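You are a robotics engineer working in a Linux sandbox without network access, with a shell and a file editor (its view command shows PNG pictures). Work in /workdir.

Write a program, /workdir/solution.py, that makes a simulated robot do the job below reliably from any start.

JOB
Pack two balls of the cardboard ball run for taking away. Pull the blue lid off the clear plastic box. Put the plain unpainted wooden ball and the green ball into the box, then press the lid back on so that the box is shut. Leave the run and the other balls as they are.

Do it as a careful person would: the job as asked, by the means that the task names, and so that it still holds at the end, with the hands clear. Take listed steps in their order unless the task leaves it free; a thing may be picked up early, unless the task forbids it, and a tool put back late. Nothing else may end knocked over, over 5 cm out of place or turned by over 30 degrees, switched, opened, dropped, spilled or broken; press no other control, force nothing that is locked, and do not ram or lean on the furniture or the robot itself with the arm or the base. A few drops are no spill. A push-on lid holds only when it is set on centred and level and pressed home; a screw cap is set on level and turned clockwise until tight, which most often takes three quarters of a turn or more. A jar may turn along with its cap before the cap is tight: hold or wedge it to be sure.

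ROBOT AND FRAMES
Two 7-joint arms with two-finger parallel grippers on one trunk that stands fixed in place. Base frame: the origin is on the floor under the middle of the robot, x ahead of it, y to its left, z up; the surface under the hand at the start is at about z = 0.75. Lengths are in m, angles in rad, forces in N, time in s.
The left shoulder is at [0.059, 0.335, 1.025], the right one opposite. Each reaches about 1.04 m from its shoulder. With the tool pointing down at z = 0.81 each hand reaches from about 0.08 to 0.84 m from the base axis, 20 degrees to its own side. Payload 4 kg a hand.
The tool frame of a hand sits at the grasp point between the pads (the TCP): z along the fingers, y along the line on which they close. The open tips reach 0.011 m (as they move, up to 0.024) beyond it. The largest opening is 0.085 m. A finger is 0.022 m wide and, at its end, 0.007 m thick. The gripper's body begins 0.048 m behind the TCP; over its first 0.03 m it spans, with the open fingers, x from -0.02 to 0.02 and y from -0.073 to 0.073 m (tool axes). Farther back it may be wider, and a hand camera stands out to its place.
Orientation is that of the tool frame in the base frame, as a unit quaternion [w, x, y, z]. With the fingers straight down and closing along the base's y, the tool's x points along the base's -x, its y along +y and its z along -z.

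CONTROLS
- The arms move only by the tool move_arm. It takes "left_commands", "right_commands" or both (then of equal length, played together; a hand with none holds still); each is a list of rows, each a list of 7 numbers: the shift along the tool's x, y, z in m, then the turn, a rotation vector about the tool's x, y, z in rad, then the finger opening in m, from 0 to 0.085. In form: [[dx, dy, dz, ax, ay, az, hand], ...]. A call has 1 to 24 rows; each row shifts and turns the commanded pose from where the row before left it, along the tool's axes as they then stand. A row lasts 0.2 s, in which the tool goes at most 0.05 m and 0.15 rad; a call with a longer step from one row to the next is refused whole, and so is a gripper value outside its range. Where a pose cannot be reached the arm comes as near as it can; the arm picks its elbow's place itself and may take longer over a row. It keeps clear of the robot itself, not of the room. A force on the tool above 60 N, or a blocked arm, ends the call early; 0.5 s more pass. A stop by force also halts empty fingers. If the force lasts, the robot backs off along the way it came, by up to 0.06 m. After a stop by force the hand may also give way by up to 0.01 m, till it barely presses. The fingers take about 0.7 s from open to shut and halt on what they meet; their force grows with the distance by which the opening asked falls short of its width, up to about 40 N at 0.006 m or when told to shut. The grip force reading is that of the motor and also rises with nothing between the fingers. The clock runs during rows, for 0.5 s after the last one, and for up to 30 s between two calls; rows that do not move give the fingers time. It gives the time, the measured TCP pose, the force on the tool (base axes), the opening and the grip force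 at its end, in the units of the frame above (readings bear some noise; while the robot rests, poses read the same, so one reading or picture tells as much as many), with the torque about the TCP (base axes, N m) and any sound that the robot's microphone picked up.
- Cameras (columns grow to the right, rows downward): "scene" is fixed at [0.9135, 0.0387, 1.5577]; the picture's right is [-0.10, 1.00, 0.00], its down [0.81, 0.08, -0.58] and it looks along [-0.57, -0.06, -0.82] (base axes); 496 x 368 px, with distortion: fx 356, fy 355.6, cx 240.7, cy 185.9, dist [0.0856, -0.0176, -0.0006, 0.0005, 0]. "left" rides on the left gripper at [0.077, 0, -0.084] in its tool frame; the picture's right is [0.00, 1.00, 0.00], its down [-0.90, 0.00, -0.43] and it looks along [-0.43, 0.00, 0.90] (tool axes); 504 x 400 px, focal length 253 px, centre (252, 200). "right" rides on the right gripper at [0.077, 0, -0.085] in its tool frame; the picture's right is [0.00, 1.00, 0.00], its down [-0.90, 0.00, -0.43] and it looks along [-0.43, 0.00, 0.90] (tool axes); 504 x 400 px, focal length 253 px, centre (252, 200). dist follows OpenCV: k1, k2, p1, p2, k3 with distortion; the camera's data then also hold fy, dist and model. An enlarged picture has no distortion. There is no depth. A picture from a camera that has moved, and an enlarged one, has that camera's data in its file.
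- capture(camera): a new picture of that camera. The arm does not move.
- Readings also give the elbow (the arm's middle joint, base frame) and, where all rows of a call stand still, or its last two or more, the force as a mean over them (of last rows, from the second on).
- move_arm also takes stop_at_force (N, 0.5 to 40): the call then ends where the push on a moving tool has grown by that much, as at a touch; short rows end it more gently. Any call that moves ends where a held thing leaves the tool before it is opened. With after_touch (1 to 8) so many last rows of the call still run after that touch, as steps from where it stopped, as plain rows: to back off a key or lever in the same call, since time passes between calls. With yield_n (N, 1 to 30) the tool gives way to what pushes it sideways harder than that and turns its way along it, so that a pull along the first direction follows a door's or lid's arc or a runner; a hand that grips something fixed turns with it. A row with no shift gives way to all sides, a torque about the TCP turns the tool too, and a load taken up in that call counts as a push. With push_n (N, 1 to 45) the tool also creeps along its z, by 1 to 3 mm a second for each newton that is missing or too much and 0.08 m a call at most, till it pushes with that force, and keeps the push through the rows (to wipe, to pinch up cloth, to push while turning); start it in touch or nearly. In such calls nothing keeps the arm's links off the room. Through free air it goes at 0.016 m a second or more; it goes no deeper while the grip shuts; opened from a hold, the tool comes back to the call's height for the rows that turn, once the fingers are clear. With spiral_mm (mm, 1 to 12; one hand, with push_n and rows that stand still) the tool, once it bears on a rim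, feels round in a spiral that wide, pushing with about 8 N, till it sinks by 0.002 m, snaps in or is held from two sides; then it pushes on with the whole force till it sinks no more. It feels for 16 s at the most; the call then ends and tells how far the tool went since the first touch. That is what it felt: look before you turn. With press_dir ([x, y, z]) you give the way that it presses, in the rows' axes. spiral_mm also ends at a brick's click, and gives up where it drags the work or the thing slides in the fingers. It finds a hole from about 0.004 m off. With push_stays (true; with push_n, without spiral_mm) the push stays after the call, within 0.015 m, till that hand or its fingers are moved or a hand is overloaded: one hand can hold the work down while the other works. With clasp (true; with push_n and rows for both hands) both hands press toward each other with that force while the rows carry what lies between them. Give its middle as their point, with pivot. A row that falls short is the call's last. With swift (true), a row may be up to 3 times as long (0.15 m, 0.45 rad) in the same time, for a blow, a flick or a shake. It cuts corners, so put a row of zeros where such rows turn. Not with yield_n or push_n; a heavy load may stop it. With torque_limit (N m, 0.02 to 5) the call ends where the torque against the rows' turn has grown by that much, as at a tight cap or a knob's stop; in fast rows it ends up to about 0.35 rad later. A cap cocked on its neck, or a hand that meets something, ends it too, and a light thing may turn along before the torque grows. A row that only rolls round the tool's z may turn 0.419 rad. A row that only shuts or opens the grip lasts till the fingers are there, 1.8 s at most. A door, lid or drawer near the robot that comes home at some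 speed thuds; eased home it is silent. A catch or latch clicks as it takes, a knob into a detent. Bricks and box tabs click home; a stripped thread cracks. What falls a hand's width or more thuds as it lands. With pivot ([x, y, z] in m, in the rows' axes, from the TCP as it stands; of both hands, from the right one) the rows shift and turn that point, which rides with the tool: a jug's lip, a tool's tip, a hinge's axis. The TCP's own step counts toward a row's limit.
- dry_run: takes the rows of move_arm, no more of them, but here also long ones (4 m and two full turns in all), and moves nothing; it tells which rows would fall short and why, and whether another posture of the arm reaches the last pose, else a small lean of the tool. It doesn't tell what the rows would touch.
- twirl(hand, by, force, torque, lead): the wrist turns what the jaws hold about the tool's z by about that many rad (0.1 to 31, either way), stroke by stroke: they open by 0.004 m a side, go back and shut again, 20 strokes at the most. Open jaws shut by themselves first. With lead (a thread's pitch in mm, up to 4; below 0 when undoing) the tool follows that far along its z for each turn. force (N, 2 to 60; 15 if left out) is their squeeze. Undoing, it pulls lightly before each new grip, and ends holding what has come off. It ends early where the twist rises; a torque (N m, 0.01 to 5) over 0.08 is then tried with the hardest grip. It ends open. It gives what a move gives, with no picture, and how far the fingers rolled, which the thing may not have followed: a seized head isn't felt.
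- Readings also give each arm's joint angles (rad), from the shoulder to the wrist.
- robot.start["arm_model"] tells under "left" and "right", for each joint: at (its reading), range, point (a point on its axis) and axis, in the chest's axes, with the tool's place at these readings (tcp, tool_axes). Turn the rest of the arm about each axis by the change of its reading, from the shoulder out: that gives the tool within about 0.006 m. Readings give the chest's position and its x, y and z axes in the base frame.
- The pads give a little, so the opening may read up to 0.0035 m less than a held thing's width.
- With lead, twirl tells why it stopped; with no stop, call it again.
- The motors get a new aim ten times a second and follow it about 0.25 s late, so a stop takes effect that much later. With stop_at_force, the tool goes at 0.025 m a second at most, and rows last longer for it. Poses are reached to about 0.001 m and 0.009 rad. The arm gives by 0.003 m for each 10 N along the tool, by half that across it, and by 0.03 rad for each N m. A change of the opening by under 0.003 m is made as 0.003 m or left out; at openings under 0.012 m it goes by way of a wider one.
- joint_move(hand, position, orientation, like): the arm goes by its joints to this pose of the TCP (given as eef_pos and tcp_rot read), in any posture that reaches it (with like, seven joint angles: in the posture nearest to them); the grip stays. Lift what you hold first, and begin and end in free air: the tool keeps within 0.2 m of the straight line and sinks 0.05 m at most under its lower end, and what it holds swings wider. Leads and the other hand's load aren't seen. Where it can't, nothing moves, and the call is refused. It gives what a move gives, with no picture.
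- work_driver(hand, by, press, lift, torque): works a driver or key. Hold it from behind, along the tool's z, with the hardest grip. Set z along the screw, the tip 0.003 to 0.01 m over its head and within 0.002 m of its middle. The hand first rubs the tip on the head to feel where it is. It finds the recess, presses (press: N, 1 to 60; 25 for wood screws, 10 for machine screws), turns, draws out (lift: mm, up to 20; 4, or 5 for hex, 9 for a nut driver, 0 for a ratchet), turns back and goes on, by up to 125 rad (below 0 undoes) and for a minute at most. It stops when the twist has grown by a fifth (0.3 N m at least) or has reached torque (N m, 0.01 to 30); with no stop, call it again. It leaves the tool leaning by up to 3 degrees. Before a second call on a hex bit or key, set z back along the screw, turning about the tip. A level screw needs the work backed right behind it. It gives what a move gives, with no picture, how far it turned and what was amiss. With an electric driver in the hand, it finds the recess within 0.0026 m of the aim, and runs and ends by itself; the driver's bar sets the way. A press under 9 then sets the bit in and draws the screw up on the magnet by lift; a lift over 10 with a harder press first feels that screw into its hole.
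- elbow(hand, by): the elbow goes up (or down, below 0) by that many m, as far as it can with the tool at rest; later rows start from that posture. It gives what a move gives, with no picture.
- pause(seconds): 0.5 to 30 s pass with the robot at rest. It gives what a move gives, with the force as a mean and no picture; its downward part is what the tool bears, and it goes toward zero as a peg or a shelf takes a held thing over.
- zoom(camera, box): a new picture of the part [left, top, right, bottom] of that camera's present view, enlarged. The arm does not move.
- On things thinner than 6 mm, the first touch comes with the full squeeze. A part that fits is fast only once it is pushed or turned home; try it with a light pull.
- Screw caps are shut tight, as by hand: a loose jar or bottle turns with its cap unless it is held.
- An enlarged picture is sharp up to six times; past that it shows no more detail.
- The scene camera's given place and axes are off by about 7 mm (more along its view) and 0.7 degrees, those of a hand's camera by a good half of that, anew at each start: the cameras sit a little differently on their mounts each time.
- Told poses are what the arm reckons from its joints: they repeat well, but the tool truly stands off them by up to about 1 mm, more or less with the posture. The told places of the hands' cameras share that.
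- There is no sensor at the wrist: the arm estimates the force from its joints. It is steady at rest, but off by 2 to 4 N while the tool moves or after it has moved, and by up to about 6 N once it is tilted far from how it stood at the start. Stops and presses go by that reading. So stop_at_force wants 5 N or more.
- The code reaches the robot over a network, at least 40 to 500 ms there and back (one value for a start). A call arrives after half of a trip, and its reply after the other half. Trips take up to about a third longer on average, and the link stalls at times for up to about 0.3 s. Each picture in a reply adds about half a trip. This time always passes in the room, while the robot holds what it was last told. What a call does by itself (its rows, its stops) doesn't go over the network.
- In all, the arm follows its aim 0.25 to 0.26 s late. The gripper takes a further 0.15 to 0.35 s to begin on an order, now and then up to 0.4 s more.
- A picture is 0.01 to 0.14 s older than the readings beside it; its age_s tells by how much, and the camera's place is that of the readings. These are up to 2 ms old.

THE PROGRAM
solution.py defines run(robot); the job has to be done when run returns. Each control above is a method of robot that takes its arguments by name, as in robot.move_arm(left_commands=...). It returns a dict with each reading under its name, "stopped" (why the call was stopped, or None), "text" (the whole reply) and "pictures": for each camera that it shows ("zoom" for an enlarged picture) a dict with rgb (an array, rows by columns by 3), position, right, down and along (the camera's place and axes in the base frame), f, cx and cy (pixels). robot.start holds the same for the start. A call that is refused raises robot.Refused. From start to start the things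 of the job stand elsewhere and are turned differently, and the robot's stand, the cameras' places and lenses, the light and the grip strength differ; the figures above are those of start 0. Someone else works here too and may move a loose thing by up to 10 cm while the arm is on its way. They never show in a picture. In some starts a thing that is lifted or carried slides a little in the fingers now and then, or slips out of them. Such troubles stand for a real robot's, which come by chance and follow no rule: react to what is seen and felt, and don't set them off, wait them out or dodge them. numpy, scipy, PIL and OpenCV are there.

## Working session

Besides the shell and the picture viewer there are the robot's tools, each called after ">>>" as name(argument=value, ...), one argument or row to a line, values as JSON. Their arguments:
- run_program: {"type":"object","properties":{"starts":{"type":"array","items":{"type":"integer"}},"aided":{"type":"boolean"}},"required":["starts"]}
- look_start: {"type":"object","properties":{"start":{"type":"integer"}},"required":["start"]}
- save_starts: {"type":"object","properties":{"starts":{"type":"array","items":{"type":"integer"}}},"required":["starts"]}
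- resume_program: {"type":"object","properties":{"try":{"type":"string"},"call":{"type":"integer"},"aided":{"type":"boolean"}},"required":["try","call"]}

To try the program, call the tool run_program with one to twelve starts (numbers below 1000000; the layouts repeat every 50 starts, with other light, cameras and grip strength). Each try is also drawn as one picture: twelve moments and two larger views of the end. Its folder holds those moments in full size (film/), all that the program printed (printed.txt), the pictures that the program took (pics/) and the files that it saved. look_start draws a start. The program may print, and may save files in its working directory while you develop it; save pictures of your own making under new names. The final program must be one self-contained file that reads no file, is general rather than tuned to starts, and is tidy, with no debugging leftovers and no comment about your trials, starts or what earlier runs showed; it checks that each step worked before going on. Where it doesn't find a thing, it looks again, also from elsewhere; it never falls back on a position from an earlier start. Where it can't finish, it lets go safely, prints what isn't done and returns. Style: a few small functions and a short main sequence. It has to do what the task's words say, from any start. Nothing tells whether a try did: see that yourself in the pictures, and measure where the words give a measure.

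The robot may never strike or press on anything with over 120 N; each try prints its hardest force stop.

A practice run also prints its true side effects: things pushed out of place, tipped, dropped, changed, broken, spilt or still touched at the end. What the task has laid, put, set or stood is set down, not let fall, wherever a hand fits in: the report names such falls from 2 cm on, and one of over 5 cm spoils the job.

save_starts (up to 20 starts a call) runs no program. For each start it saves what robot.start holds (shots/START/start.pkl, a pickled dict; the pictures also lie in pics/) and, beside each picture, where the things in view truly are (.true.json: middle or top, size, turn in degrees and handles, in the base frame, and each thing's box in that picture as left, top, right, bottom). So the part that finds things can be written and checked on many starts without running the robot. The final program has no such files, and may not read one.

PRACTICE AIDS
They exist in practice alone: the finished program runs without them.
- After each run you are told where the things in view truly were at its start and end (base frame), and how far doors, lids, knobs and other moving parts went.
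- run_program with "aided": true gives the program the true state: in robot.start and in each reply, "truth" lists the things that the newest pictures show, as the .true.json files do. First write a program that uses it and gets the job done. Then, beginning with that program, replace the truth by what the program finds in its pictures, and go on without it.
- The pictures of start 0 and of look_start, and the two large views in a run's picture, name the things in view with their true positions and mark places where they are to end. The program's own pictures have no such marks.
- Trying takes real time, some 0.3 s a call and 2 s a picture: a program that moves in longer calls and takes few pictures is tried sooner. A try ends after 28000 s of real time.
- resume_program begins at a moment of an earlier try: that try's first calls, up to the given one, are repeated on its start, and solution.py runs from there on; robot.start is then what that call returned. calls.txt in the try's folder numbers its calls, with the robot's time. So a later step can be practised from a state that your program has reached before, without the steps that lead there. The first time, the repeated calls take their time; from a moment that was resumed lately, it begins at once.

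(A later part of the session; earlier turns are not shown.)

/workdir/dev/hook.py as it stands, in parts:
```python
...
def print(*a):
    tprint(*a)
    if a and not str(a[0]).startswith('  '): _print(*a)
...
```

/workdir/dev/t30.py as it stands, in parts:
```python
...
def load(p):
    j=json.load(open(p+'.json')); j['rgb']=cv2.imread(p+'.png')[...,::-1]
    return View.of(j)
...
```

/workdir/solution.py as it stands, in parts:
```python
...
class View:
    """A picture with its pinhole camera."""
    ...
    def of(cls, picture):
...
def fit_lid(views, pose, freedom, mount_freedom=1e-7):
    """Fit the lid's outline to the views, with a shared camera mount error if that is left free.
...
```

>>> run_program(
  starts=[30,130,131,132,133,134,135,136,137,138],
)

```text
start 30: the program ran to its end; ended at 376 s after 210 calls; force stops 0; side effects: none; picture: runs/054_start30/film.png
truly, at the start (base frame, m): stock box middle [0.45, -0.1, 0.78], turned -90.0 degrees; wooden ball middle [0.724, 0.007, 0.778], turned -90.0 degrees; green ball middle [0.637, -0.01, 0.759], turned -23.0 degrees; up arrow key middle [0.673, 0.236, 0.854], slid to -0.0 (shut 0.0, open 0.002); left arrow key middle [0.661, 0.253, 0.854], slid to -0.0 (shut 0.0, open 0.002); down arrow key middle [0.685, 0.219, 0.854], slid to -0.0 (shut 0.0, open 0.002); right arrow key middle [0.696, 0.202, 0.854], slid to -0.0 (shut 0.0, open 0.002); space key middle [0.625, 0.304, 0.854], slid to -0.0 (shut 0.0, open 0.002); slash key middle [0.69, 0.251, 0.854], slid to -0.0 (shut 0.0, open 0.002); full stop key middle [0.68, 0.265, 0.854], slid to -0.0 (shut 0.0, open 0.002); comma key middle [0.671, 0.278, 0.854], slid to -0.0 (shut 0.0, open 0.002); right shift key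 middle [0.708, 0.225, 0.854], slid to -0.0 (shut 0.0, open 0.002); M key middle [0.661, 0.292, 0.854], slid to -0.0 (shut 0.0, open 0.002); N key middle [0.652, 0.306, 0.854], slid to -0.0 (shut 0.0, open 0.002); B key middle [0.642, 0.319, 0.854], slid to -0.0 (shut 0.0, open 0.002); carrying handle middle [0.627, 0.242, 0.793], turned to 0.0 degrees (shut 0.0, open 90.0)
truly, at the end (base frame, m): stock box middle [0.45, -0.1, 0.78], turned -90.0 degrees; wooden ball middle [0.449, -0.073, 0.763], turned -84.0 degrees; green ball middle [0.447, -0.112, 0.763], turned -3.0 degrees; lid middle [0.45, -0.1, 0.809], turned -90.0 degrees; craft stick middle [0.495, -0.5, 0.751], turned -78.0 degrees; cardboard ball run middle [0.808, -0.22, 0.855], turned -90.0 degrees; blue ball middle [0.558, -0.595, 0.769], turned 90.0 degrees; ball dish middle [0.545, -0.6, 0.768], turned -90.0 degrees; yellow ball middle [0.532, -0.606, 0.769], turned -90.0 degrees; right arrow key middle [0.696, 0.202, 0.854], slid to -0.0 (shut 0.0, open 0.002); down arrow key middle [0.685, 0.219, 0.854], slid to -0.0 (shut 0.0, open 0.002); red ball middle [0.55, -0.613, 0.769], turned 90.0 degrees; up arrow key middle [0.673, 0.236, 0.854], slid to -0.0 (shut 0.0, open 0.002); left arrow key middle [0.661, 0.253, 0.854], slid to -0.0 (shut 0.0, open 0.002); carrying handle middle [0.627, 0.242, 0.793], turned to 0.0 degrees (shut 0.0, open 90.0); right shift key middle [0.708, 0.225, 0.854], slid to -0.0 (shut 0.0, open 0.002)
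truly, parts that move: up arrow key slides from 0 (shut) to 2 (open) mm: -0 at the start, -0 to -0 on the way, -0 at the end; left arrow key slides from 0 (shut) to 2 (open) mm: -0 at the start, -0 to -0 on the way, -0 at the end; down arrow key slides from 0 (shut) to 2 (open) mm: -0 at the start, -0 to -0 on the way, -0 at the end; right arrow key slides from 0 (shut) to 2 (open) mm: -0 at the start, -0 to -0 on the way, -0 at the end; space key slides from 0 (shut) to 2 (open) mm: -0 at the start, -0 to -0 on the way, -0 at the end; slash key slides from 0 (shut) to 2 (open) mm: -0 at the start, -0 to -0 on the way, -0 at the end; full stop key slides from 0 (shut) to 2 (open) mm: -0 at the start, -0 to -0 on the way, -0 at the end; comma key slides from 0 (shut) to 2 (open) mm: -0 at the start, -0 to -0 on the way, -0 at the end
Try 1: the lid is still fast.
Try 1: the lid has not gone home.
Both balls are in the box and it is shut.

start 130: the program ran to its end; ended at 226 s after 152 calls; force stops 0; side effects: none; picture: runs/054_start130/film.png
truly, at the start (base frame, m): stock box middle [0.45, -0.1, 0.78], turned -90.0 degrees; wooden ball middle [0.724, 0.008, 0.778], turned -90.0 degrees; green ball middle [0.637, -0.01, 0.759], turned -23.0 degrees; lid middle [0.45, -0.1, 0.809], turned -90.0 degrees; left arrow key middle [0.661, 0.253, 0.854], slid to -0.0 (shut 0.0, open 0.002); up arrow key middle [0.673, 0.236, 0.854], slid to -0.0 (shut 0.0, open 0.002); space key middle [0.625, 0.305, 0.854], slid to -0.0 (shut 0.0, open 0.002); down arrow key middle [0.684, 0.219, 0.854], slid to -0.0 (shut 0.0, open 0.002); right arrow key middle [0.696, 0.202, 0.854], slid to -0.0 (shut 0.0, open 0.002); alt key middle [0.589, 0.356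, 0.854], slid to -0.0 (shut 0.0, open 0.002); comma key middle [0.671, 0.278, 0.854], slid to -0.0 (shut 0.0, open 0.002); full stop key middle [0.68, 0.265, 0.854], slid to -0.0 (shut 0.0, open 0.002); slash key middle [0.69, 0.251, 0.854], slid to -0.0 (shut 0.0, open 0.002); V key middle [0.632, 0.333, 0.854], slid to -0.0 (shut 0.0, open 0.002); fn key middle [0.577, 0.373, 0.854], slid to -0.0 (shut 0.0, open 0.002); right shift key middle [0.708, 0.225, 0.854], slid to -0.0 (shut 0.0, open 0.002)
truly, at the end (base frame, m): stock box middle [0.45, -0.1, 0.78], turned -90.0 degrees; wooden ball middle [0.451, -0.072, 0.763], turned -89.0 degrees; green ball middle [0.45, -0.111, 0.763], turned -2.0 degrees; lid middle [0.45, -0.1, 0.809], turned -90.0 degrees; craft stick middle [0.495, -0.5, 0.751], turned -78.0 degrees; cardboard ball run middle [0.808, -0.22, 0.855], turned -90.0 degrees; right arrow key middle [0.696, 0.202, 0.854], slid to -0.0 (shut 0.0, open 0.002); down arrow key middle [0.684, 0.219, 0.854], slid to -0.0 (shut 0.0, open 0.002); up arrow key middle [0.673, 0.236, 0.854], slid to -0.0 (shut 0.0, open 0.002); carrying handle middle [0.627, 0.242, 0.793], turned to 0.0 degrees (shut 0.0, open 90.0); right shift key middle [0.708, 0.225, 0.854], slid to -0.0 (shut 0.0, open 0.002); slash key middle [0.69, 0.251, 0.854], slid to -0.0 (shut 0.0, open 0.002)
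truly, parts that move: left arrow key slides from 0 (shut) to 2 (open) mm: -0 at the start, -0 to -0 on the way, -0 at the end; up arrow key slides from 0 (shut) to 2 (open) mm: -0 at the start, -0 to -0 on the way, -0 at the end; space key slides from 0 (shut) to 2 (open) mm: -0 at the start, -0 to -0 on the way, -0 at the end; down arrow key slides from 0 (shut) to 2 (open) mm: -0 at the start, -0 to -0 on the way, -0 at the end; right arrow key slides from 0 (shut) to 2 (open) mm: -0 at the start, -0 to -0 on the way, -0 at the end; alt key slides from 0 (shut) to 2 (open) mm: -0 at the start, -0 to -0 on the way, -0 at the end; comma key slides from 0 (shut) to 2 (open) mm: -0 at the start, -0 to -0 on the way, -0 at the end; full stop key slides from 0 (shut) to 2 (open) mm: -0 at the start, -0 to -0 on the way, -0 at the end
Both balls are in the box and it is shut.

start 131: the program ran to its end; ended at 328 s after 169 calls; force stops 0; side effects: none; picture: runs/054_start131/film.png
truly, at the start (base frame, m): stock box middle [0.45, -0.1, 0.78], turned -90.0 degrees; wooden ball middle [0.724, 0.007, 0.778], turned -90.0 degrees; green ball middle [0.481, 0.117, 0.759], turned 159.0 degrees; space key middle [0.625, 0.304, 0.854], slid to -0.0 (shut 0.0, open 0.002); left arrow key middle [0.661, 0.253, 0.854], slid to -0.0 (shut 0.0, open 0.002); up arrow key middle [0.673, 0.236, 0.854], slid to -0.0 (shut 0.0, open 0.002); down arrow key middle [0.685, 0.219, 0.854], slid to -0.0 (shut 0.0, open 0.002); alt key middle [0.589, 0.356, 0.854], slid to -0.0 (shut 0.0, open 0.002); M key middle [0.661, 0.292, 0.854], slid to -0.0 (shut 0.0, open 0.002); N key middle [0.652, 0.306, 0.854], slid to -0.0 (shut 0.0, open 0.002); comma key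 middle [0.671, 0.278, 0.854], slid to -0.0 (shut 0.0, open 0.002); B key middle [0.642, 0.319, 0.854], slid to -0.0 (shut 0.0, open 0.002); full stop key middle [0.68, 0.265, 0.854], slid to -0.0 (shut 0.0, open 0.002); V key middle [0.633, 0.333, 0.854], slid to -0.0 (shut 0.0, open 0.002); right arrow key middle [0.696, 0.202, 0.854], slid to -0.0 (shut 0.0, open 0.002); slash key middle [0.69, 0.251, 0.854], slid to -0.0 (shut 0.0, open 0.002)
truly, at the end (base frame, m): stock box middle [0.45, -0.099, 0.78], turned -90.0 degrees; wooden ball middle [0.451, -0.072, 0.763], turned -89.0 degrees; green ball middle [0.45, -0.112, 0.763], turned 176.0 degrees; lid middle [0.45, -0.099, 0.809], turned -90.0 degrees; cardboard ball run middle [0.807, -0.22, 0.855], turned -90.0 degrees; right arrow key middle [0.696, 0.202, 0.854], slid to -0.0 (shut 0.0, open 0.002); down arrow key middle [0.685, 0.219, 0.854], slid to -0.0 (shut 0.0, open 0.002); up arrow key middle [0.673, 0.236, 0.854], slid to -0.0 (shut 0.0, open 0.002); left arrow key middle [0.661, 0.253, 0.854], slid to -0.0 (shut 0.0, open 0.002); carrying handle middle [0.627, 0.242, 0.793], turned to 0.0 degrees (shut 0.0, open 90.0); right shift key middle [0.708, 0.225, 0.854], slid to -0.0 (shut 0.0, open 0.002); slash key middle [0.69, 0.251, 0.854], slid to -0.0 (shut 0.0, open 0.002)
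truly, parts that move: space key slides from 0 (shut) to 2 (open) mm: -0 at the start, -0 to -0 on the way, -0 at the end; left arrow key slides from 0 (shut) to 2 (open) mm: -0 at the start, -0 to -0 on the way, -0 at the end; up arrow key slides from 0 (shut) to 2 (open) mm: -0 at the start, -0 to -0 on the way, -0 at the end; down arrow key slides from 0 (shut) to 2 (open) mm: -0 at the start, -0 to -0 on the way, -0 at the end; alt key slides from 0 (shut) to 2 (open) mm: -0 at the start, -0 to -0 on the way, -0 at the end; M key slides from 0 (shut) to 2 (open) mm: -0 at the start, -0 to -0 on the way, -0 at the end; N key slides from 0 (shut) to 2 (open) mm: -0 at the start, -0 to -0 on the way, -0 at the end; comma key slides from 0 (shut) to 2 (open) mm: -0 at the start, -0 to -0 on the way, -0 at the end
Both balls are in the box and it is shut.

start 132: the program ran to its end; ended at 269 s after 166 calls; force stops 0; side effects: none; picture: runs/054_start132/film.png
truly, at the start (base frame, m): stock box middle [0.45, -0.1, 0.78], turned -90.0 degrees; wooden ball middle [0.724, 0.007, 0.778], turned -90.0 degrees; green ball middle [0.475, 0.122, 0.759], turned 130.0 degrees; lid middle [0.45, -0.1, 0.809], turned -90.0 degrees; space key middle [0.625, 0.304, 0.854], slid to -0.0 (shut 0.0, open 0.002); left arrow key middle [0.661, 0.253, 0.854], slid to -0.0 (shut 0.0, open 0.002); alt key middle [0.589, 0.356, 0.854], slid to -0.0 (shut 0.0, open 0.002); up arrow key middle [0.673, 0.236, 0.854], slid to -0.0 (shut 0.0, open 0.002); fn key middle [0.577, 0.373, 0.854], slid to -0.0 (shut 0.0, open 0.002); down arrow key middle [0.685, 0.219, 0.854], slid to -0.0 (shut 0.0, open 0.002); B key middle [0.642, 0.319, 0.854], slid to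 -0.0 (shut 0.0, open 0.002); ctrl key middle [0.565, 0.39, 0.854], slid to -0.0 (shut 0.0, open 0.002); N key middle [0.652, 0.306, 0.854], slid to -0.0 (shut 0.0, open 0.002); V key middle [0.633, 0.333, 0.854], slid to -0.0 (shut 0.0, open 0.002); M key middle [0.661, 0.292, 0.854], slid to -0.0 (shut 0.0, open 0.002); C key middle [0.623, 0.346, 0.854], slid to -0.0 (shut 0.0, open 0.002)
truly, at the end (base frame, m): stock box middle [0.45, -0.1, 0.78], turned -90.0 degrees; wooden ball middle [0.453, -0.072, 0.763], turned -89.0 degrees; green ball middle [0.451, -0.111, 0.763], turned 147.0 degrees; lid middle [0.45, -0.1, 0.809], turned -90.0 degrees; craft stick middle [0.495, -0.5, 0.751], turned -78.0 degrees; cardboard ball run middle [0.808, -0.22, 0.855], turned -90.0 degrees; right arrow key middle [0.696, 0.202, 0.854], slid to -0.0 (shut 0.0, open 0.002); down arrow key middle [0.685, 0.219, 0.854], slid to -0.0 (shut 0.0, open 0.002); up arrow key middle [0.673, 0.236, 0.854], slid to -0.0 (shut 0.0, open 0.002); left arrow key middle [0.661, 0.253, 0.854], slid to -0.0 (shut 0.0, open 0.002); carrying handle middle [0.627, 0.242, 0.793], turned to 0.0 degrees (shut 0.0, open 90.0); right shift key middle [0.708, 0.225, 0.854], slid to -0.0 (shut 0.0, open 0.002); slash key middle [0.69, 0.251, 0.854], slid to -0.0 (shut 0.0, open 0.002)
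truly, parts that move: space key slides from 0 (shut) to 2 (open) mm: -0 at the start, -0 to -0 on the way, -0 at the end; left arrow key slides from 0 (shut) to 2 (open) mm: -0 at the start, -0 to -0 on the way, -0 at the end; alt key slides from 0 (shut) to 2 (open) mm: -0 at the start, -0 to -0 on the way, -0 at the end; up arrow key slides from 0 (shut) to 2 (open) mm: -0 at the start, -0 to -0 on the way, -0 at the end; fn key slides from 0 (shut) to 2 (open) mm: -0 at the start, -0 to -0 on the way, -0 at the end; down arrow key slides from 0 (shut) to 2 (open) mm: -0 at the start, -0 to -0 on the way, -0 at the end; B key slides from 0 (shut) to 2 (open) mm: -0 at the start, -0 to -0 on the way, -0 at the end; ctrl key slides from 0 (shut) to 2 (open) mm: -0 at the start, -0 to -0 on the way, -0 at the end
Try 1: the left hand lost what it held.
Both balls are in the box and it is shut.

start 133: the program ran to its end; ended at 298 s after 173 calls; force stops 0; side effects: none; picture: runs/054_start133/film.png
truly, at the start (base frame, m): stock box middle [0.45, -0.15, 0.78], turned -90.0 degrees; wooden ball middle [0.724, -0.043, 0.778], turned -90.0 degrees; green ball middle [0.479, -0.02, 0.759], turned 109.0 degrees; lid middle [0.45, -0.15, 0.809], turned -90.0 degrees; space key middle [0.625, 0.254, 0.854], slid to -0.0 (shut 0.0, open 0.002); left arrow key middle [0.661, 0.203, 0.854], slid to -0.0 (shut 0.0, open 0.002); cardboard ball run middle [0.807, -0.269, 0.855], turned -90.0 degrees; up arrow key middle [0.673, 0.186, 0.854], slid to -0.0 (shut 0.0, open 0.002); down arrow key middle [0.684, 0.169, 0.854], slid to -0.0 (shut 0.0, open 0.002); carrying handle middle [0.627, 0.192, 0.793], turned to 0.0 degrees (shut 0.0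, open 90.0); alt key middle [0.589, 0.306, 0.854], slid to -0.0 (shut 0.0, open 0.002); right arrow key middle [0.696, 0.152, 0.854], slid to -0.0 (shut 0.0, open 0.002); craft stick middle [0.495, -0.55, 0.751], turned -78.0 degrees; fn key middle [0.577, 0.323, 0.854], slid to -0.0 (shut 0.0, open 0.002); M key middle [0.661, 0.242, 0.854], slid to -0.0 (shut 0.0, open 0.002); N key middle [0.652, 0.256, 0.854], slid to -0.0 (shut 0.0, open 0.002)
truly, at the end (base frame, m): stock box middle [0.451, -0.149, 0.78], turned -90.0 degrees; wooden ball middle [0.453, -0.121, 0.763], turned -91.0 degrees; green ball middle [0.452, -0.161, 0.763], turned 64.0 degrees; lid middle [0.451, -0.149, 0.809], turned -90.0 degrees; craft stick middle [0.495, -0.55, 0.751], turned -78.0 degrees; cardboard ball run middle [0.808, -0.27, 0.855], turned -90.0 degrees; ball dish middle [0.545, -0.65, 0.768], turned -90.0 degrees; right arrow key middle [0.696, 0.152, 0.854], slid to -0.0 (shut 0.0, open 0.002); down arrow key middle [0.684, 0.169, 0.854], slid to -0.0 (shut 0.0, open 0.002); up arrow key middle [0.673, 0.186, 0.854], slid to -0.0 (shut 0.0, open 0.002); left arrow key middle [0.661, 0.203, 0.854], slid to -0.0 (shut 0.0, open 0.002); carrying handle middle [0.627, 0.192, 0.793], turned to 0.0 degrees (shut 0.0, open 90.0); right shift key middle [0.708, 0.175, 0.854], slid to -0.0 (shut 0.0, open 0.002); slash key middle [0.69, 0.201, 0.854], slid to -0.0 (shut 0.0, open 0.002)
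truly, parts that move: space key slides from 0 (shut) to 2 (open) mm: -0 at the start, -0 to -0 on the way, -0 at the end; left arrow key slides from 0 (shut) to 2 (open) mm: -0 at the start, -0 to -0 on the way, -0 at the end; up arrow key slides from 0 (shut) to 2 (open) mm: -0 at the start, -0 to -0 on the way, -0 at the end; down arrow key slides from 0 (shut) to 2 (open) mm: -0 at the start, -0 to -0 on the way, -0 at the end; carrying handle turns from 0 (shut) to 90 (open) degrees: 0 at the start, 0 to 0 on the way, 0 at the end; alt key slides from 0 (shut) to 2 (open) mm: -0 at the start, -0 to -0 on the way, -0 at the end; right arrow key slides from 0 (shut) to 2 (open) mm: -0 at the start, -0 to -0 on the way, -0 at the end; fn key slides from 0 (shut) to 2 (open) mm: -0 at the start, -0 to -0 on the way, -0 at the end
Try 1: the lid is still fast.
Both balls are in the box and it is shut.

start 134: the program ran to its end; ended at 246 s after 151 calls; force stops 0; side effects: none; picture: runs/054_start134/film.png
truly, at the start (base frame, m): stock box middle [0.45, -0.15, 0.78], turned -90.0 degrees; wooden ball middle [0.724, -0.043, 0.778], turned -90.0 degrees; green ball middle [0.49, 0.007, 0.759], turned -69.0 degrees; down arrow key middle [0.684, 0.169, 0.854], slid to -0.0 (shut 0.0, open 0.002); right arrow key middle [0.696, 0.152, 0.854], slid to -0.0 (shut 0.0, open 0.002); up arrow key middle [0.673, 0.186, 0.854], slid to -0.0 (shut 0.0, open 0.002); left arrow key middle [0.661, 0.203, 0.854], slid to -0.0 (shut 0.0, open 0.002); right shift key middle [0.708, 0.175, 0.854], slid to -0.0 (shut 0.0, open 0.002); slash key middle [0.69, 0.201, 0.854], slid to -0.0 (shut 0.0, open 0.002); full stop key middle [0.68, 0.215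, 0.854], slid to -0.0 (shut 0.0, open 0.002); space key middle [0.625, 0.254, 0.854], slid to -0.0 (shut 0.0, open 0.002); comma key middle [0.671, 0.228, 0.854], slid to -0.0 (shut 0.0, open 0.002); M key middle [0.661, 0.242, 0.854], slid to -0.0 (shut 0.0, open 0.002); N key middle [0.652, 0.256, 0.854], slid to -0.0 (shut 0.0, open 0.002); enter key middle [0.729, 0.185, 0.854], slid to -0.0 (shut 0.0, open 0.002); apostrophe key middle [0.713, 0.207, 0.854], slid to -0.0 (shut 0.0, open 0.002)
truly, at the end (base frame, m): stock box middle [0.45, -0.15, 0.78], turned -90.0 degrees; wooden ball middle [0.452, -0.123, 0.763], turned -89.0 degrees; green ball middle [0.45, -0.162, 0.763], turned -42.0 degrees; lid middle [0.45, -0.15, 0.809], turned -90.0 degrees; cardboard ball run middle [0.808, -0.27, 0.855], turned -90.0 degrees; left arrow key middle [0.661, 0.203, 0.854], slid to -0.0 (shut 0.0, open 0.002); carrying handle middle [0.627, 0.192, 0.793], turned to 0.0 degrees (shut 0.0, open 90.0); right shift key middle [0.708, 0.175, 0.854], slid to -0.0 (shut 0.0, open 0.002); slash key middle [0.69, 0.201, 0.854], slid to -0.0 (shut 0.0, open 0.002)
truly, parts that move: down arrow key slides from 0 (shut) to 2 (open) mm: -0 at the start, -0 to -0 on the way, -0 at the end; right arrow key slides from 0 (shut) to 2 (open) mm: -0 at the start, -0 to -0 on the way, -0 at the end; up arrow key slides from 0 (shut) to 2 (open) mm: -0 at the start, -0 to -0 on the way, -0 at the end; left arrow key slides from 0 (shut) to 2 (open) mm: -0 at the start, -0 to -0 on the way, -0 at the end; right shift key slides from 0 (shut) to 2 (open) mm: -0 at the start, -0 to -0 on the way, -0 at the end; slash key slides from 0 (shut) to 2 (open) mm: -0 at the start, -0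 to -0 on the way, -0 at the end; full stop key slides from 0 (shut) to 2 (open) mm: -0 at the start, -0 to -0 on the way, -0 at the end; space key slides from 0 (shut) to 2 (open) mm: -0 at the start, -0 to -0 on the way, -0 at the end
Both balls are in the box and it is shut.

start 135: the program ran to its end; ended at 237 s after 165 calls; force stops 0; side effects: none; picture: runs/054_start135/film.png
truly, at the start (base frame, m): stock box middle [0.45, -0.1, 0.78], turned -90.0 degrees; wooden ball middle [0.724, 0.007, 0.778], turned -90.0 degrees; green ball middle [0.56, -0.034, 0.759], turned 34.0 degrees; left arrow key middle [0.661, 0.253, 0.854], slid to -0.0 (shut 0.0, open 0.002); space key middle [0.625, 0.304, 0.854], slid to -0.0 (shut 0.0, open 0.002); up arrow key middle [0.673, 0.236, 0.854], slid to -0.0 (shut 0.0, open 0.002); down arrow key middle [0.685, 0.219, 0.854], slid to -0.0 (shut 0.0, open 0.002); lid middle [0.45, -0.1, 0.809], turned -90.0 degrees; right arrow key middle [0.696, 0.202, 0.854], slid to -0.0 (shut 0.0, open 0.002); alt key middle [0.589, 0.356, 0.854], slid to -0.0 (shut 0.0, open 0.002); carrying handle middle [0.627, 0.242, 0.793], turned to 0.0 degrees (shut 0.0, open 90.0); M key middle [0.661, 0.292, 0.854], slid to -0.0 (shut 0.0, open 0.002); comma key middle [0.671, 0.278, 0.854], slid to -0.0 (shut 0.0, open 0.002); N key middle [0.652, 0.306, 0.854], slid to -0.0 (shut 0.0, open 0.002); full stop key middle [0.68, 0.265, 0.854], slid to -0.0 (shut 0.0, open 0.002); B key middle [0.642, 0.319, 0.854], slid to -0.0 (shut 0.0, open 0.002)
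truly, at the end (base frame, m): stock box middle [0.45, -0.1, 0.78], turned -90.0 degrees; wooden ball middle [0.454, -0.072, 0.763], turned -85.0 degrees; green ball middle [0.452, -0.111, 0.763], turned 61.0 degrees; lid middle [0.45, -0.1, 0.809], turned -90.0 degrees; craft stick middle [0.495, -0.5, 0.751], turned -78.0 degrees; cardboard ball run middle [0.807, -0.22, 0.855], turned -90.0 degrees; blue ball middle [0.558, -0.595, 0.769], turned 90.0 degrees; ball dish middle [0.545, -0.6, 0.768], turned -90.0 degrees; yellow ball middle [0.532, -0.606, 0.769], turned -90.0 degrees; right arrow key middle [0.696, 0.202, 0.854], slid to -0.0 (shut 0.0, open 0.002); down arrow key middle [0.685, 0.219, 0.854], slid to -0.0 (shut 0.0, open 0.002); red ball middle [0.55, -0.613, 0.769], turned 90.0 degrees; up arrow key middle [0.673, 0.236, 0.854], slid to -0.0 (shut 0.0, open 0.002); left arrow key middle [0.661, 0.253, 0.854], slid to -0.0 (shut 0.0, open 0.002); carrying handle middle [0.627, 0.242, 0.793], turned to 0.0 degrees (shut 0.0, open 90.0); right shift key middle [0.708, 0.225, 0.854], slid to -0.0 (shut 0.0, open 0.002)
truly, parts that move: left arrow key slides from 0 (shut) to 2 (open) mm: -0 at the start, -0 to -0 on the way, -0 at the end; space key slides from 0 (shut) to 2 (open) mm: -0 at the start, -0 to -0 on the way, -0 at the end; up arrow key slides from 0 (shut) to 2 (open) mm: -0 at the start, -0 to -0 on the way, -0 at the end; down arrow key slides from 0 (shut) to 2 (open) mm: -0 at the start, -0 to -0 on the way, -0 at the end; right arrow key slides from 0 (shut) to 2 (open) mm: -0 at the start, -0 to -0 on the way, -0 at the end; alt key slides from 0 (shut) to 2 (open) mm: -0 at the start, -0 to -0 on the way, -0 at the end; carrying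 handle turns from 0 (shut) to 90 (open) degrees: 0 at the start, 0 to 0 on the way, 0 at the end; M key slides from 0 (shut) to 2 (open) mm: -0 at the start, -0 to -0 on the way, -0 at the end
Both balls are in the box and it is shut.

start 136: the program ran to its end; ended at 243 s after 153 calls; force stops 0; side effects: none; picture: runs/054_start136/film.png
truly, at the start (base frame, m): stock box middle [0.45, -0.1, 0.78], turned -90.0 degrees; wooden ball middle [0.724, 0.007, 0.778], turned -90.0 degrees; green ball middle [0.539, 0.028, 0.759], turned -34.0 degrees; lid middle [0.45, -0.1, 0.809], turned -90.0 degrees; left arrow key middle [0.661, 0.253, 0.854], slid to -0.0 (shut 0.0, open 0.002); up arrow key middle [0.673, 0.236, 0.854], slid to -0.0 (shut 0.0, open 0.002); down arrow key middle [0.685, 0.219, 0.854], slid to -0.0 (shut 0.0, open 0.002); space key middle [0.625, 0.304, 0.854], slid to -0.0 (shut 0.0, open 0.002); right arrow key middle [0.696, 0.202, 0.854], slid to -0.0 (shut 0.0, open 0.002); full stop key middle [0.68, 0.265, 0.854], slid to -0.0 (shut 0.0, open 0.002); comma key middle [0.671, 0.278, 0.854], slid to -0.0 (shut 0.0, open 0.002); carrying handle middle [0.627, 0.242, 0.793], turned to 0.0 degrees (shut 0.0, open 90.0); slash key middle [0.69, 0.251, 0.854], slid to -0.0 (shut 0.0, open 0.002); M key middle [0.661, 0.292, 0.854], slid to -0.0 (shut 0.0, open 0.002); N key middle [0.652, 0.306, 0.854], slid to -0.0 (shut 0.0, open 0.002); alt key middle [0.589, 0.356, 0.854], slid to -0.0 (shut 0.0, open 0.002)
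truly, at the end (base frame, m): stock box middle [0.45, -0.1, 0.78], turned -90.0 degrees; wooden ball middle [0.45, -0.073, 0.763], turned -89.0 degrees; green ball middle [0.45, -0.112, 0.763], turned -11.0 degrees; lid middle [0.45, -0.1, 0.809], turned -90.0 degrees; craft stick middle [0.495, -0.5, 0.751], turned -78.0 degrees; cardboard ball run middle [0.808, -0.22, 0.855], turned -90.0 degrees; blue ball middle [0.558, -0.595, 0.769], turned 90.0 degrees; ball dish middle [0.545, -0.6, 0.768], turned -90.0 degrees; yellow ball middle [0.532, -0.606, 0.769], turned -90.0 degrees; right arrow key middle [0.696, 0.202, 0.854], slid to -0.0 (shut 0.0, open 0.002); down arrow key middle [0.685, 0.219, 0.854], slid to -0.0 (shut 0.0, open 0.002); up arrow key middle [0.673, 0.236, 0.854], slid to -0.0 (shut 0.0, open 0.002); left arrow key middle [0.661, 0.253, 0.854], slid to -0.0 (shut 0.0, open 0.002); carrying handle middle [0.627, 0.242, 0.793], turned to 0.0 degrees (shut 0.0, open 90.0); right shift key middle [0.708, 0.225, 0.854], slid to -0.0 (shut 0.0, open 0.002)
truly, parts that move: left arrow key slides from 0 (shut) to 2 (open) mm: -0 at the start, -0 to -0 on the way, -0 at the end; up arrow key slides from 0 (shut) to 2 (open) mm: -0 at the start, -0 to -0 on the way, -0 at the end; down arrow key slides from 0 (shut) to 2 (open) mm: -0 at the start, -0 to -0 on the way, -0 at the end; space key slides from 0 (shut) to 2 (open) mm: -0 at the start, -0 to -0 on the way, -0 at the end; right arrow key slides from 0 (shut) to 2 (open) mm: -0 at the start, -0 to -0 on the way, -0 at the end; full stop key slides from 0 (shut) to 2 (open) mm: -0 at the start, -0 to -0 on the way, -0 at the end; comma key slides from 0 (shut) to 2 (open) mm: -0 at the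 start, -0 to -0 on the way, -0 at the end; carrying handle turns from 0 (shut) to 90 (open) degrees: 0 at the start, 0 to 0 on the way, 0 at the end
Both balls are in the box and it is shut.

start 137: the program ran to its end; ended at 252 s after 151 calls; force stops 0; side effects: none; picture: runs/054_start137/film.png
truly, at the start (base frame, m): stock box middle [0.45, -0.1, 0.78], turned -90.0 degrees; wooden ball middle [0.724, 0.007, 0.778], turned -90.0 degrees; green ball middle [0.575, -0.069, 0.759], turned 120.0 degrees; lid middle [0.45, -0.1, 0.809], turned -90.0 degrees; left arrow key middle [0.661, 0.253, 0.854], slid to -0.0 (shut 0.0, open 0.002); up arrow key middle [0.673, 0.236, 0.854], slid to -0.0 (shut 0.0, open 0.002); down arrow key middle [0.685, 0.219, 0.854], slid to -0.0 (shut 0.0, open 0.002); right arrow key middle [0.696, 0.202, 0.854], slid to -0.0 (shut 0.0, open 0.002); space key middle [0.625, 0.304, 0.854], slid to -0.0 (shut 0.0, open 0.002); carrying handle middle [0.627, 0.242, 0.793], turned to 0.0 degrees (shut 0.0, open 90.0); full stop key middle [0.68, 0.265, 0.854], slid to -0.0 (shut 0.0, open 0.002); slash key middle [0.69, 0.251, 0.854], slid to -0.0 (shut 0.0, open 0.002); comma key middle [0.671, 0.278, 0.854], slid to -0.0 (shut 0.0, open 0.002); M key middle [0.661, 0.292, 0.854], slid to -0.0 (shut 0.0, open 0.002); right shift key middle [0.708, 0.225, 0.854], slid to -0.0 (shut 0.0, open 0.002); N key middle [0.652, 0.306, 0.854], slid to -0.0 (shut 0.0, open 0.002)
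truly, at the end (base frame, m): stock box middle [0.45, -0.1, 0.78], turned -90.0 degrees; wooden ball middle [0.453, -0.072, 0.763], turned -85.0 degrees; green ball middle [0.45, -0.112, 0.763], turned 148.0 degrees; lid middle [0.45, -0.1, 0.809], turned -90.0 degrees; craft stick middle [0.495, -0.5, 0.751], turned -78.0 degrees; cardboard ball run middle [0.807, -0.22, 0.855], turned -90.0 degrees; blue ball middle [0.558, -0.595, 0.769], turned 90.0 degrees; ball dish middle [0.545, -0.6, 0.768], turned -90.0 degrees; yellow ball middle [0.532, -0.606, 0.769], turned -90.0 degrees; right arrow key middle [0.696, 0.202, 0.854], slid to -0.0 (shut 0.0, open 0.002); down arrow key middle [0.685, 0.219, 0.854], slid to -0.0 (shut 0.0, open 0.002); red ball middle [0.55, -0.613, 0.769], turned 90.0 degrees; up arrow key middle [0.673, 0.236, 0.854], slid to -0.0 (shut 0.0, open 0.002); left arrow key middle [0.661, 0.253, 0.854], slid to -0.0 (shut 0.0, open 0.002); carrying handle middle [0.627, 0.242, 0.793], turned to 0.0 degrees (shut 0.0, open 90.0); right shift key middle [0.708, 0.225, 0.854], slid to -0.0 (shut 0.0, open 0.002)
truly, parts that move: left arrow key slides from 0 (shut) to 2 (open) mm: -0 at the start, -0 to -0 on the way, -0 at the end; up arrow key slides from 0 (shut) to 2 (open) mm: -0 at the start, -0 to -0 on the way, -0 at the end; down arrow key slides from 0 (shut) to 2 (open) mm: -0 at the start, -0 to -0 on the way, -0 at the end; right arrow key slides from 0 (shut) to 2 (open) mm: -0 at the start, -0 to -0 on the way, -0 at the end; space key slides from 0 (shut) to 2 (open) mm: -0 at the start, -0 to -0 on the way, -0 at the end; carrying handle turns from 0 (shut) to 90 (open) degrees: 0 at the start, 0 to 0 on the way, 0 at the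 end; full stop key slides from 0 (shut) to 2 (open) mm: -0 at the start, -0 to -0 on the way, -0 at the end; slash key slides from 0 (shut) to 2 (open) mm: -0 at the start, -0 to -0 on the way, -0 at the end
Both balls are in the box and it is shut.

start 138: the program ran to its end; ended at 247 s after 148 calls; force stops 0; side effects: none; picture: runs/054_start138/film.png
truly, at the start (base frame, m): stock box middle [0.45, -0.05, 0.78], turned -90.0 degrees; wooden ball middle [0.724, 0.057, 0.778], turned -90.0 degrees; green ball middle [0.541, -0.015, 0.759], turned 120.0 degrees; lid middle [0.45, -0.05, 0.809], turned -90.0 degrees; left arrow key middle [0.661, 0.303, 0.854], slid to -0.0 (shut 0.0, open 0.002); up arrow key middle [0.673, 0.286, 0.854], slid to -0.0 (shut 0.0, open 0.002); space key middle [0.625, 0.354, 0.854], slid to -0.0 (shut 0.0, open 0.002); down arrow key middle [0.685, 0.269, 0.854], slid to -0.0 (shut 0.0, open 0.002); right arrow key middle [0.696, 0.252, 0.854], slid to -0.0 (shut 0.0, open 0.002); alt key middle [0.589, 0.406, 0.854], slid to -0.0 (shut 0.0, open 0.002); comma key middle [0.671, 0.328, 0.854], slid to -0.0 (shut 0.0, open 0.002); full stop key middle [0.68, 0.315, 0.854], slid to -0.0 (shut 0.0, open 0.002); M key middle [0.661, 0.342, 0.854], slid to -0.0 (shut 0.0, open 0.002); slash key middle [0.69, 0.301, 0.854], slid to -0.0 (shut 0.0, open 0.002); N key middle [0.652, 0.356, 0.854], slid to -0.0 (shut 0.0, open 0.002); B key middle [0.642, 0.369, 0.854], slid to -0.0 (shut 0.0, open 0.002)
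truly, at the end (base frame, m): stock box middle [0.45, -0.05, 0.78], turned -90.0 degrees; wooden ball middle [0.451, -0.021, 0.763], turned -85.0 degrees; green ball middle [0.451, -0.062, 0.763], turned 146.0 degrees; lid middle [0.45, -0.05, 0.809], turned -90.0 degrees; cardboard ball run middle [0.807, -0.17, 0.855], turned -90.0 degrees; right arrow key middle [0.696, 0.252, 0.854], slid to -0.0 (shut 0.0, open 0.002); down arrow key middle [0.685, 0.269, 0.854], slid to -0.0 (shut 0.0, open 0.002); up arrow key middle [0.673, 0.286, 0.854], slid to -0.0 (shut 0.0, open 0.002); left arrow key middle [0.661, 0.303, 0.854], slid to -0.0 (shut 0.0, open 0.002); carrying handle middle [0.627, 0.292, 0.793], turned to 0.0 degrees (shut 0.0, open 90.0); right shift key middle [0.708, 0.275, 0.854], slid to -0.0 (shut 0.0, open 0.002)
truly, parts that move: left arrow key slides from 0 (shut) to 2 (open) mm: -0 at the start, -0 to -0 on the way, -0 at the end; up arrow key slides from 0 (shut) to 2 (open) mm: -0 at the start, -0 to -0 on the way, -0 at the end; space key slides from 0 (shut) to 2 (open) mm: -0 at the start, -0 to -0 on the way, -0 at the end; down arrow key slides from 0 (shut) to 2 (open) mm: -0 at the start, -0 to -0 on the way, -0 at the end; right arrow key slides from 0 (shut) to 2 (open) mm: -0 at the start, -0 to -0 on the way, -0 at the end; alt key slides from 0 (shut) to 2 (open) mm: -0 at the start, -0 to -0 on the way, -0 at the end; comma key slides from 0 (shut) to 2 (open) mm: -0 at the start, -0 to -0 on the way, -0 at the end; full stop key slides from 0 (shut) to 2 (open) mm: -0 at the start, -0 to -0 on the way, -0 at the end
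Both balls are in the box and it is shut.
```

```bash
cd /workdir; ls runs/054_start30; grep -n "snap\|pop\|push_n" runs/054_start30/calls.txt | cut -c1-220; tail -75 runs/054_start30/calls.txt | cut -c1-170
```

```text
calls.txt
film
film.png
pics
printed.txt
solution.py
136 241.3 s move_arm
137 243.6 s move_arm
138 245.0 s pause
139 245.3 s capture
140 245.9 s zoom
141 247.6 s pause
142 249.0 s pause
143 249.3 s capture
144 251.7 s move_arm
145 253.0 s pause
146 253.4 s capture
147 255.2 s move_arm
148 259.8 s move_arm
149 262.1 s move_arm
150 263.8 s move_arm
151 267.8 s move_arm
152 270.4 s move_arm
153 276.1 s move_arm
154 279.5 s move_arm
155 281.8 s move_arm
156 283.2 s pause
157 283.6 s capture
158 285.1 s move_arm
159 287.3 s move_arm
160 288.7 s pause
161 289.1 s capture
162 290.4 s move_arm
163 291.9 s pause
164 292.3 s capture
165 294.6 s move_arm
166 296.0 s move_arm
167 297.5 s pause
168 297.9 s capture
169 300.1 s move_arm
170 301.6 s move_arm
171 303.5 s move_arm
172 304.9 s pause
173 305.3 s capture
174 307.4 s move_arm
175 310.7 s move_arm
176 314.6 s move_arm
177 317.5 s move_arm
178 319.2 s move_arm
179 320.3 s move_arm
180 321.6 s pause
181 322.0 s capture
182 323.9 s move_arm
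183 325.2 s pause
184 326.6 s pause
185 327.0 s capture
186 331.0 s move_arm
187 334.1 s move_arm
188 336.3 s move_arm
189 338.0 s move_arm
190 339.1 s move_arm
191 340.4 s pause
192 341.5 s move_arm
193 342.9 s pause
194 344.4 s move_arm
195 346.3 s move_arm
196 347.7 s pause
197 348.0 s capture
198 351.9 s move_arm
199 355.2 s move_arm
200 359.4 s move_arm
201 362.3 s move_arm
202 363.9 s move_arm
203 365.0 s move_arm
204 366.4 s pause
205 366.8 s capture
206 368.7 s move_arm
207 370.2 s move_arm
208 372.1 s move_arm
209 374.1 s move_arm
210 376.3 s move_arm
```

```bash
cd /workdir; cp solution.py dev/solution_v054.py; cp -r parts dev/parts_v054; ls runs/054_start30/pics | tail -30; cat > dev/t31.py <<'EOF'
import sys,json,glob,numpy as np
sys.path.insert(0,'/workdir')
import importlib.util
spec=importlib.util.spec_from_file_location('s','/workdir/dev/solution_v054.py'); s=importlib.util.module_from_spec(spec); sys.modules['s']=s; spec.loader.exec_module(s)
from PIL import Image
np.set_printoptions(suppress=True,precision=4,linewidth=170)
d=sys.argv[1]
for f in sorted(glob.glob(d+'/pics/*right.png')):
    j=json.load(open(f[:-4]+'.json'))
    j['rgb']=np.array(Image.open(f).convert('RGB'))
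    v=s.View.of(j)
    p,_,sup=s.fit_lid([v],np.array([0.45,-0.1,s.SHUT_TOP,0,0,np.pi/2]),s.LOOSE)
    print(f[-16:],p,round(sup,2),np.round(v.position,4))
EOF
python3 dev/t31.py runs/054_start30
```

```text
154_left.json
154_left.png
155_zoom.json
155_zoom.png
170_left.json
170_left.png
171_zoom.json
171_zoom.png
174_right.json
174_right.png
177_left.json
177_left.png
190_right.json
190_right.png
194_right.json
194_right.png
198_right.json
198_right.png
202_right.json
202_right.png
207_right.json
207_right.png
216_right.json
216_right.png
221_right.json
221_right.png
234_right.json
234_right.png
243_right.json
243_right.png
cs/000_right.png [ 0.4496 -0.1017  0.8186  0.0152 -0.0042  1.5643] 0.88 [ 0.3136 -0.2418  1.191 ]
cs/005_right.png [ 0.4496 -0.1011  0.8196  0.0085 -0.002   1.563 ] 0.88 [ 0.3526 -0.2203  1.1846]
cs/008_right.png [ 0.449  -0.1003  0.8203  0.018   0.0063  1.5607] 1.0 [ 0.3975 -0.0802  1.0321]
cs/014_right.png [ 0.45   -0.1016  0.8195  0.0047  0.003   1.5648] 0.75 [ 0.4477 -0.2954  0.9425]
cs/018_right.png [ 0.45   -0.1015  0.8188  0.0038  0.0002  1.5654] 0.71 [ 0.4488 -0.2709  0.8782]
cs/024_right.png [ 0.4496 -0.1009  0.8187  0.0038  0.0013  1.5613] 0.74 [ 0.4494 -0.2065  0.8726]
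cs/174_right.png [ 0.45   -0.1     0.8177  0.      0.      1.5708] 0.0 [ 0.4494 -0.2064  0.8724]
cs/190_right.png [ 0.4486 -0.0915  0.8409  0.0106 -0.0303  1.5587] 0.61 [ 0.4494 -0.2064  0.8723]
cs/194_right.png [ 0.4503 -0.1008  0.8327 -0.0036  0.0036  1.5664] 0.66 [ 0.4494 -0.2064  0.8723]
cs/198_right.png [ 0.4492 -0.1009  0.8321  0.0061 -0.0039  1.5665] 0.66 [ 0.4494 -0.2064  0.8723]
cs/202_right.png [ 0.4486 -0.1009  0.8325  0.0042  0.0038  1.559 ] 0.66 [ 0.4494 -0.2064  0.8723]
cs/207_right.png [ 0.4499 -0.1007  0.8198  0.004   0.001   1.5644] 0.74 [ 0.4494 -0.2064  0.8723]
cs/216_right.png [ 0.4501 -0.1008  0.8198  0.0039  0.0011  1.5641] 0.74 [ 0.4496 -0.2064  0.8724]
cs/221_right.png [ 0.4501 -0.1008  0.8199  0.004   0.0011  1.5641] 0.74 [ 0.4496 -0.2064  0.8724]
cs/234_right.png [ 0.4495 -0.1008  0.8199  0.0037  0.0011  1.563 ] 0.74 [ 0.4495 -0.2065  0.8724]
cs/243_right.png [ 0.4498 -0.1008  0.8187  0.0037  0.001   1.5627] 0.74 [ 0.4496 -0.2063  0.8724]
```

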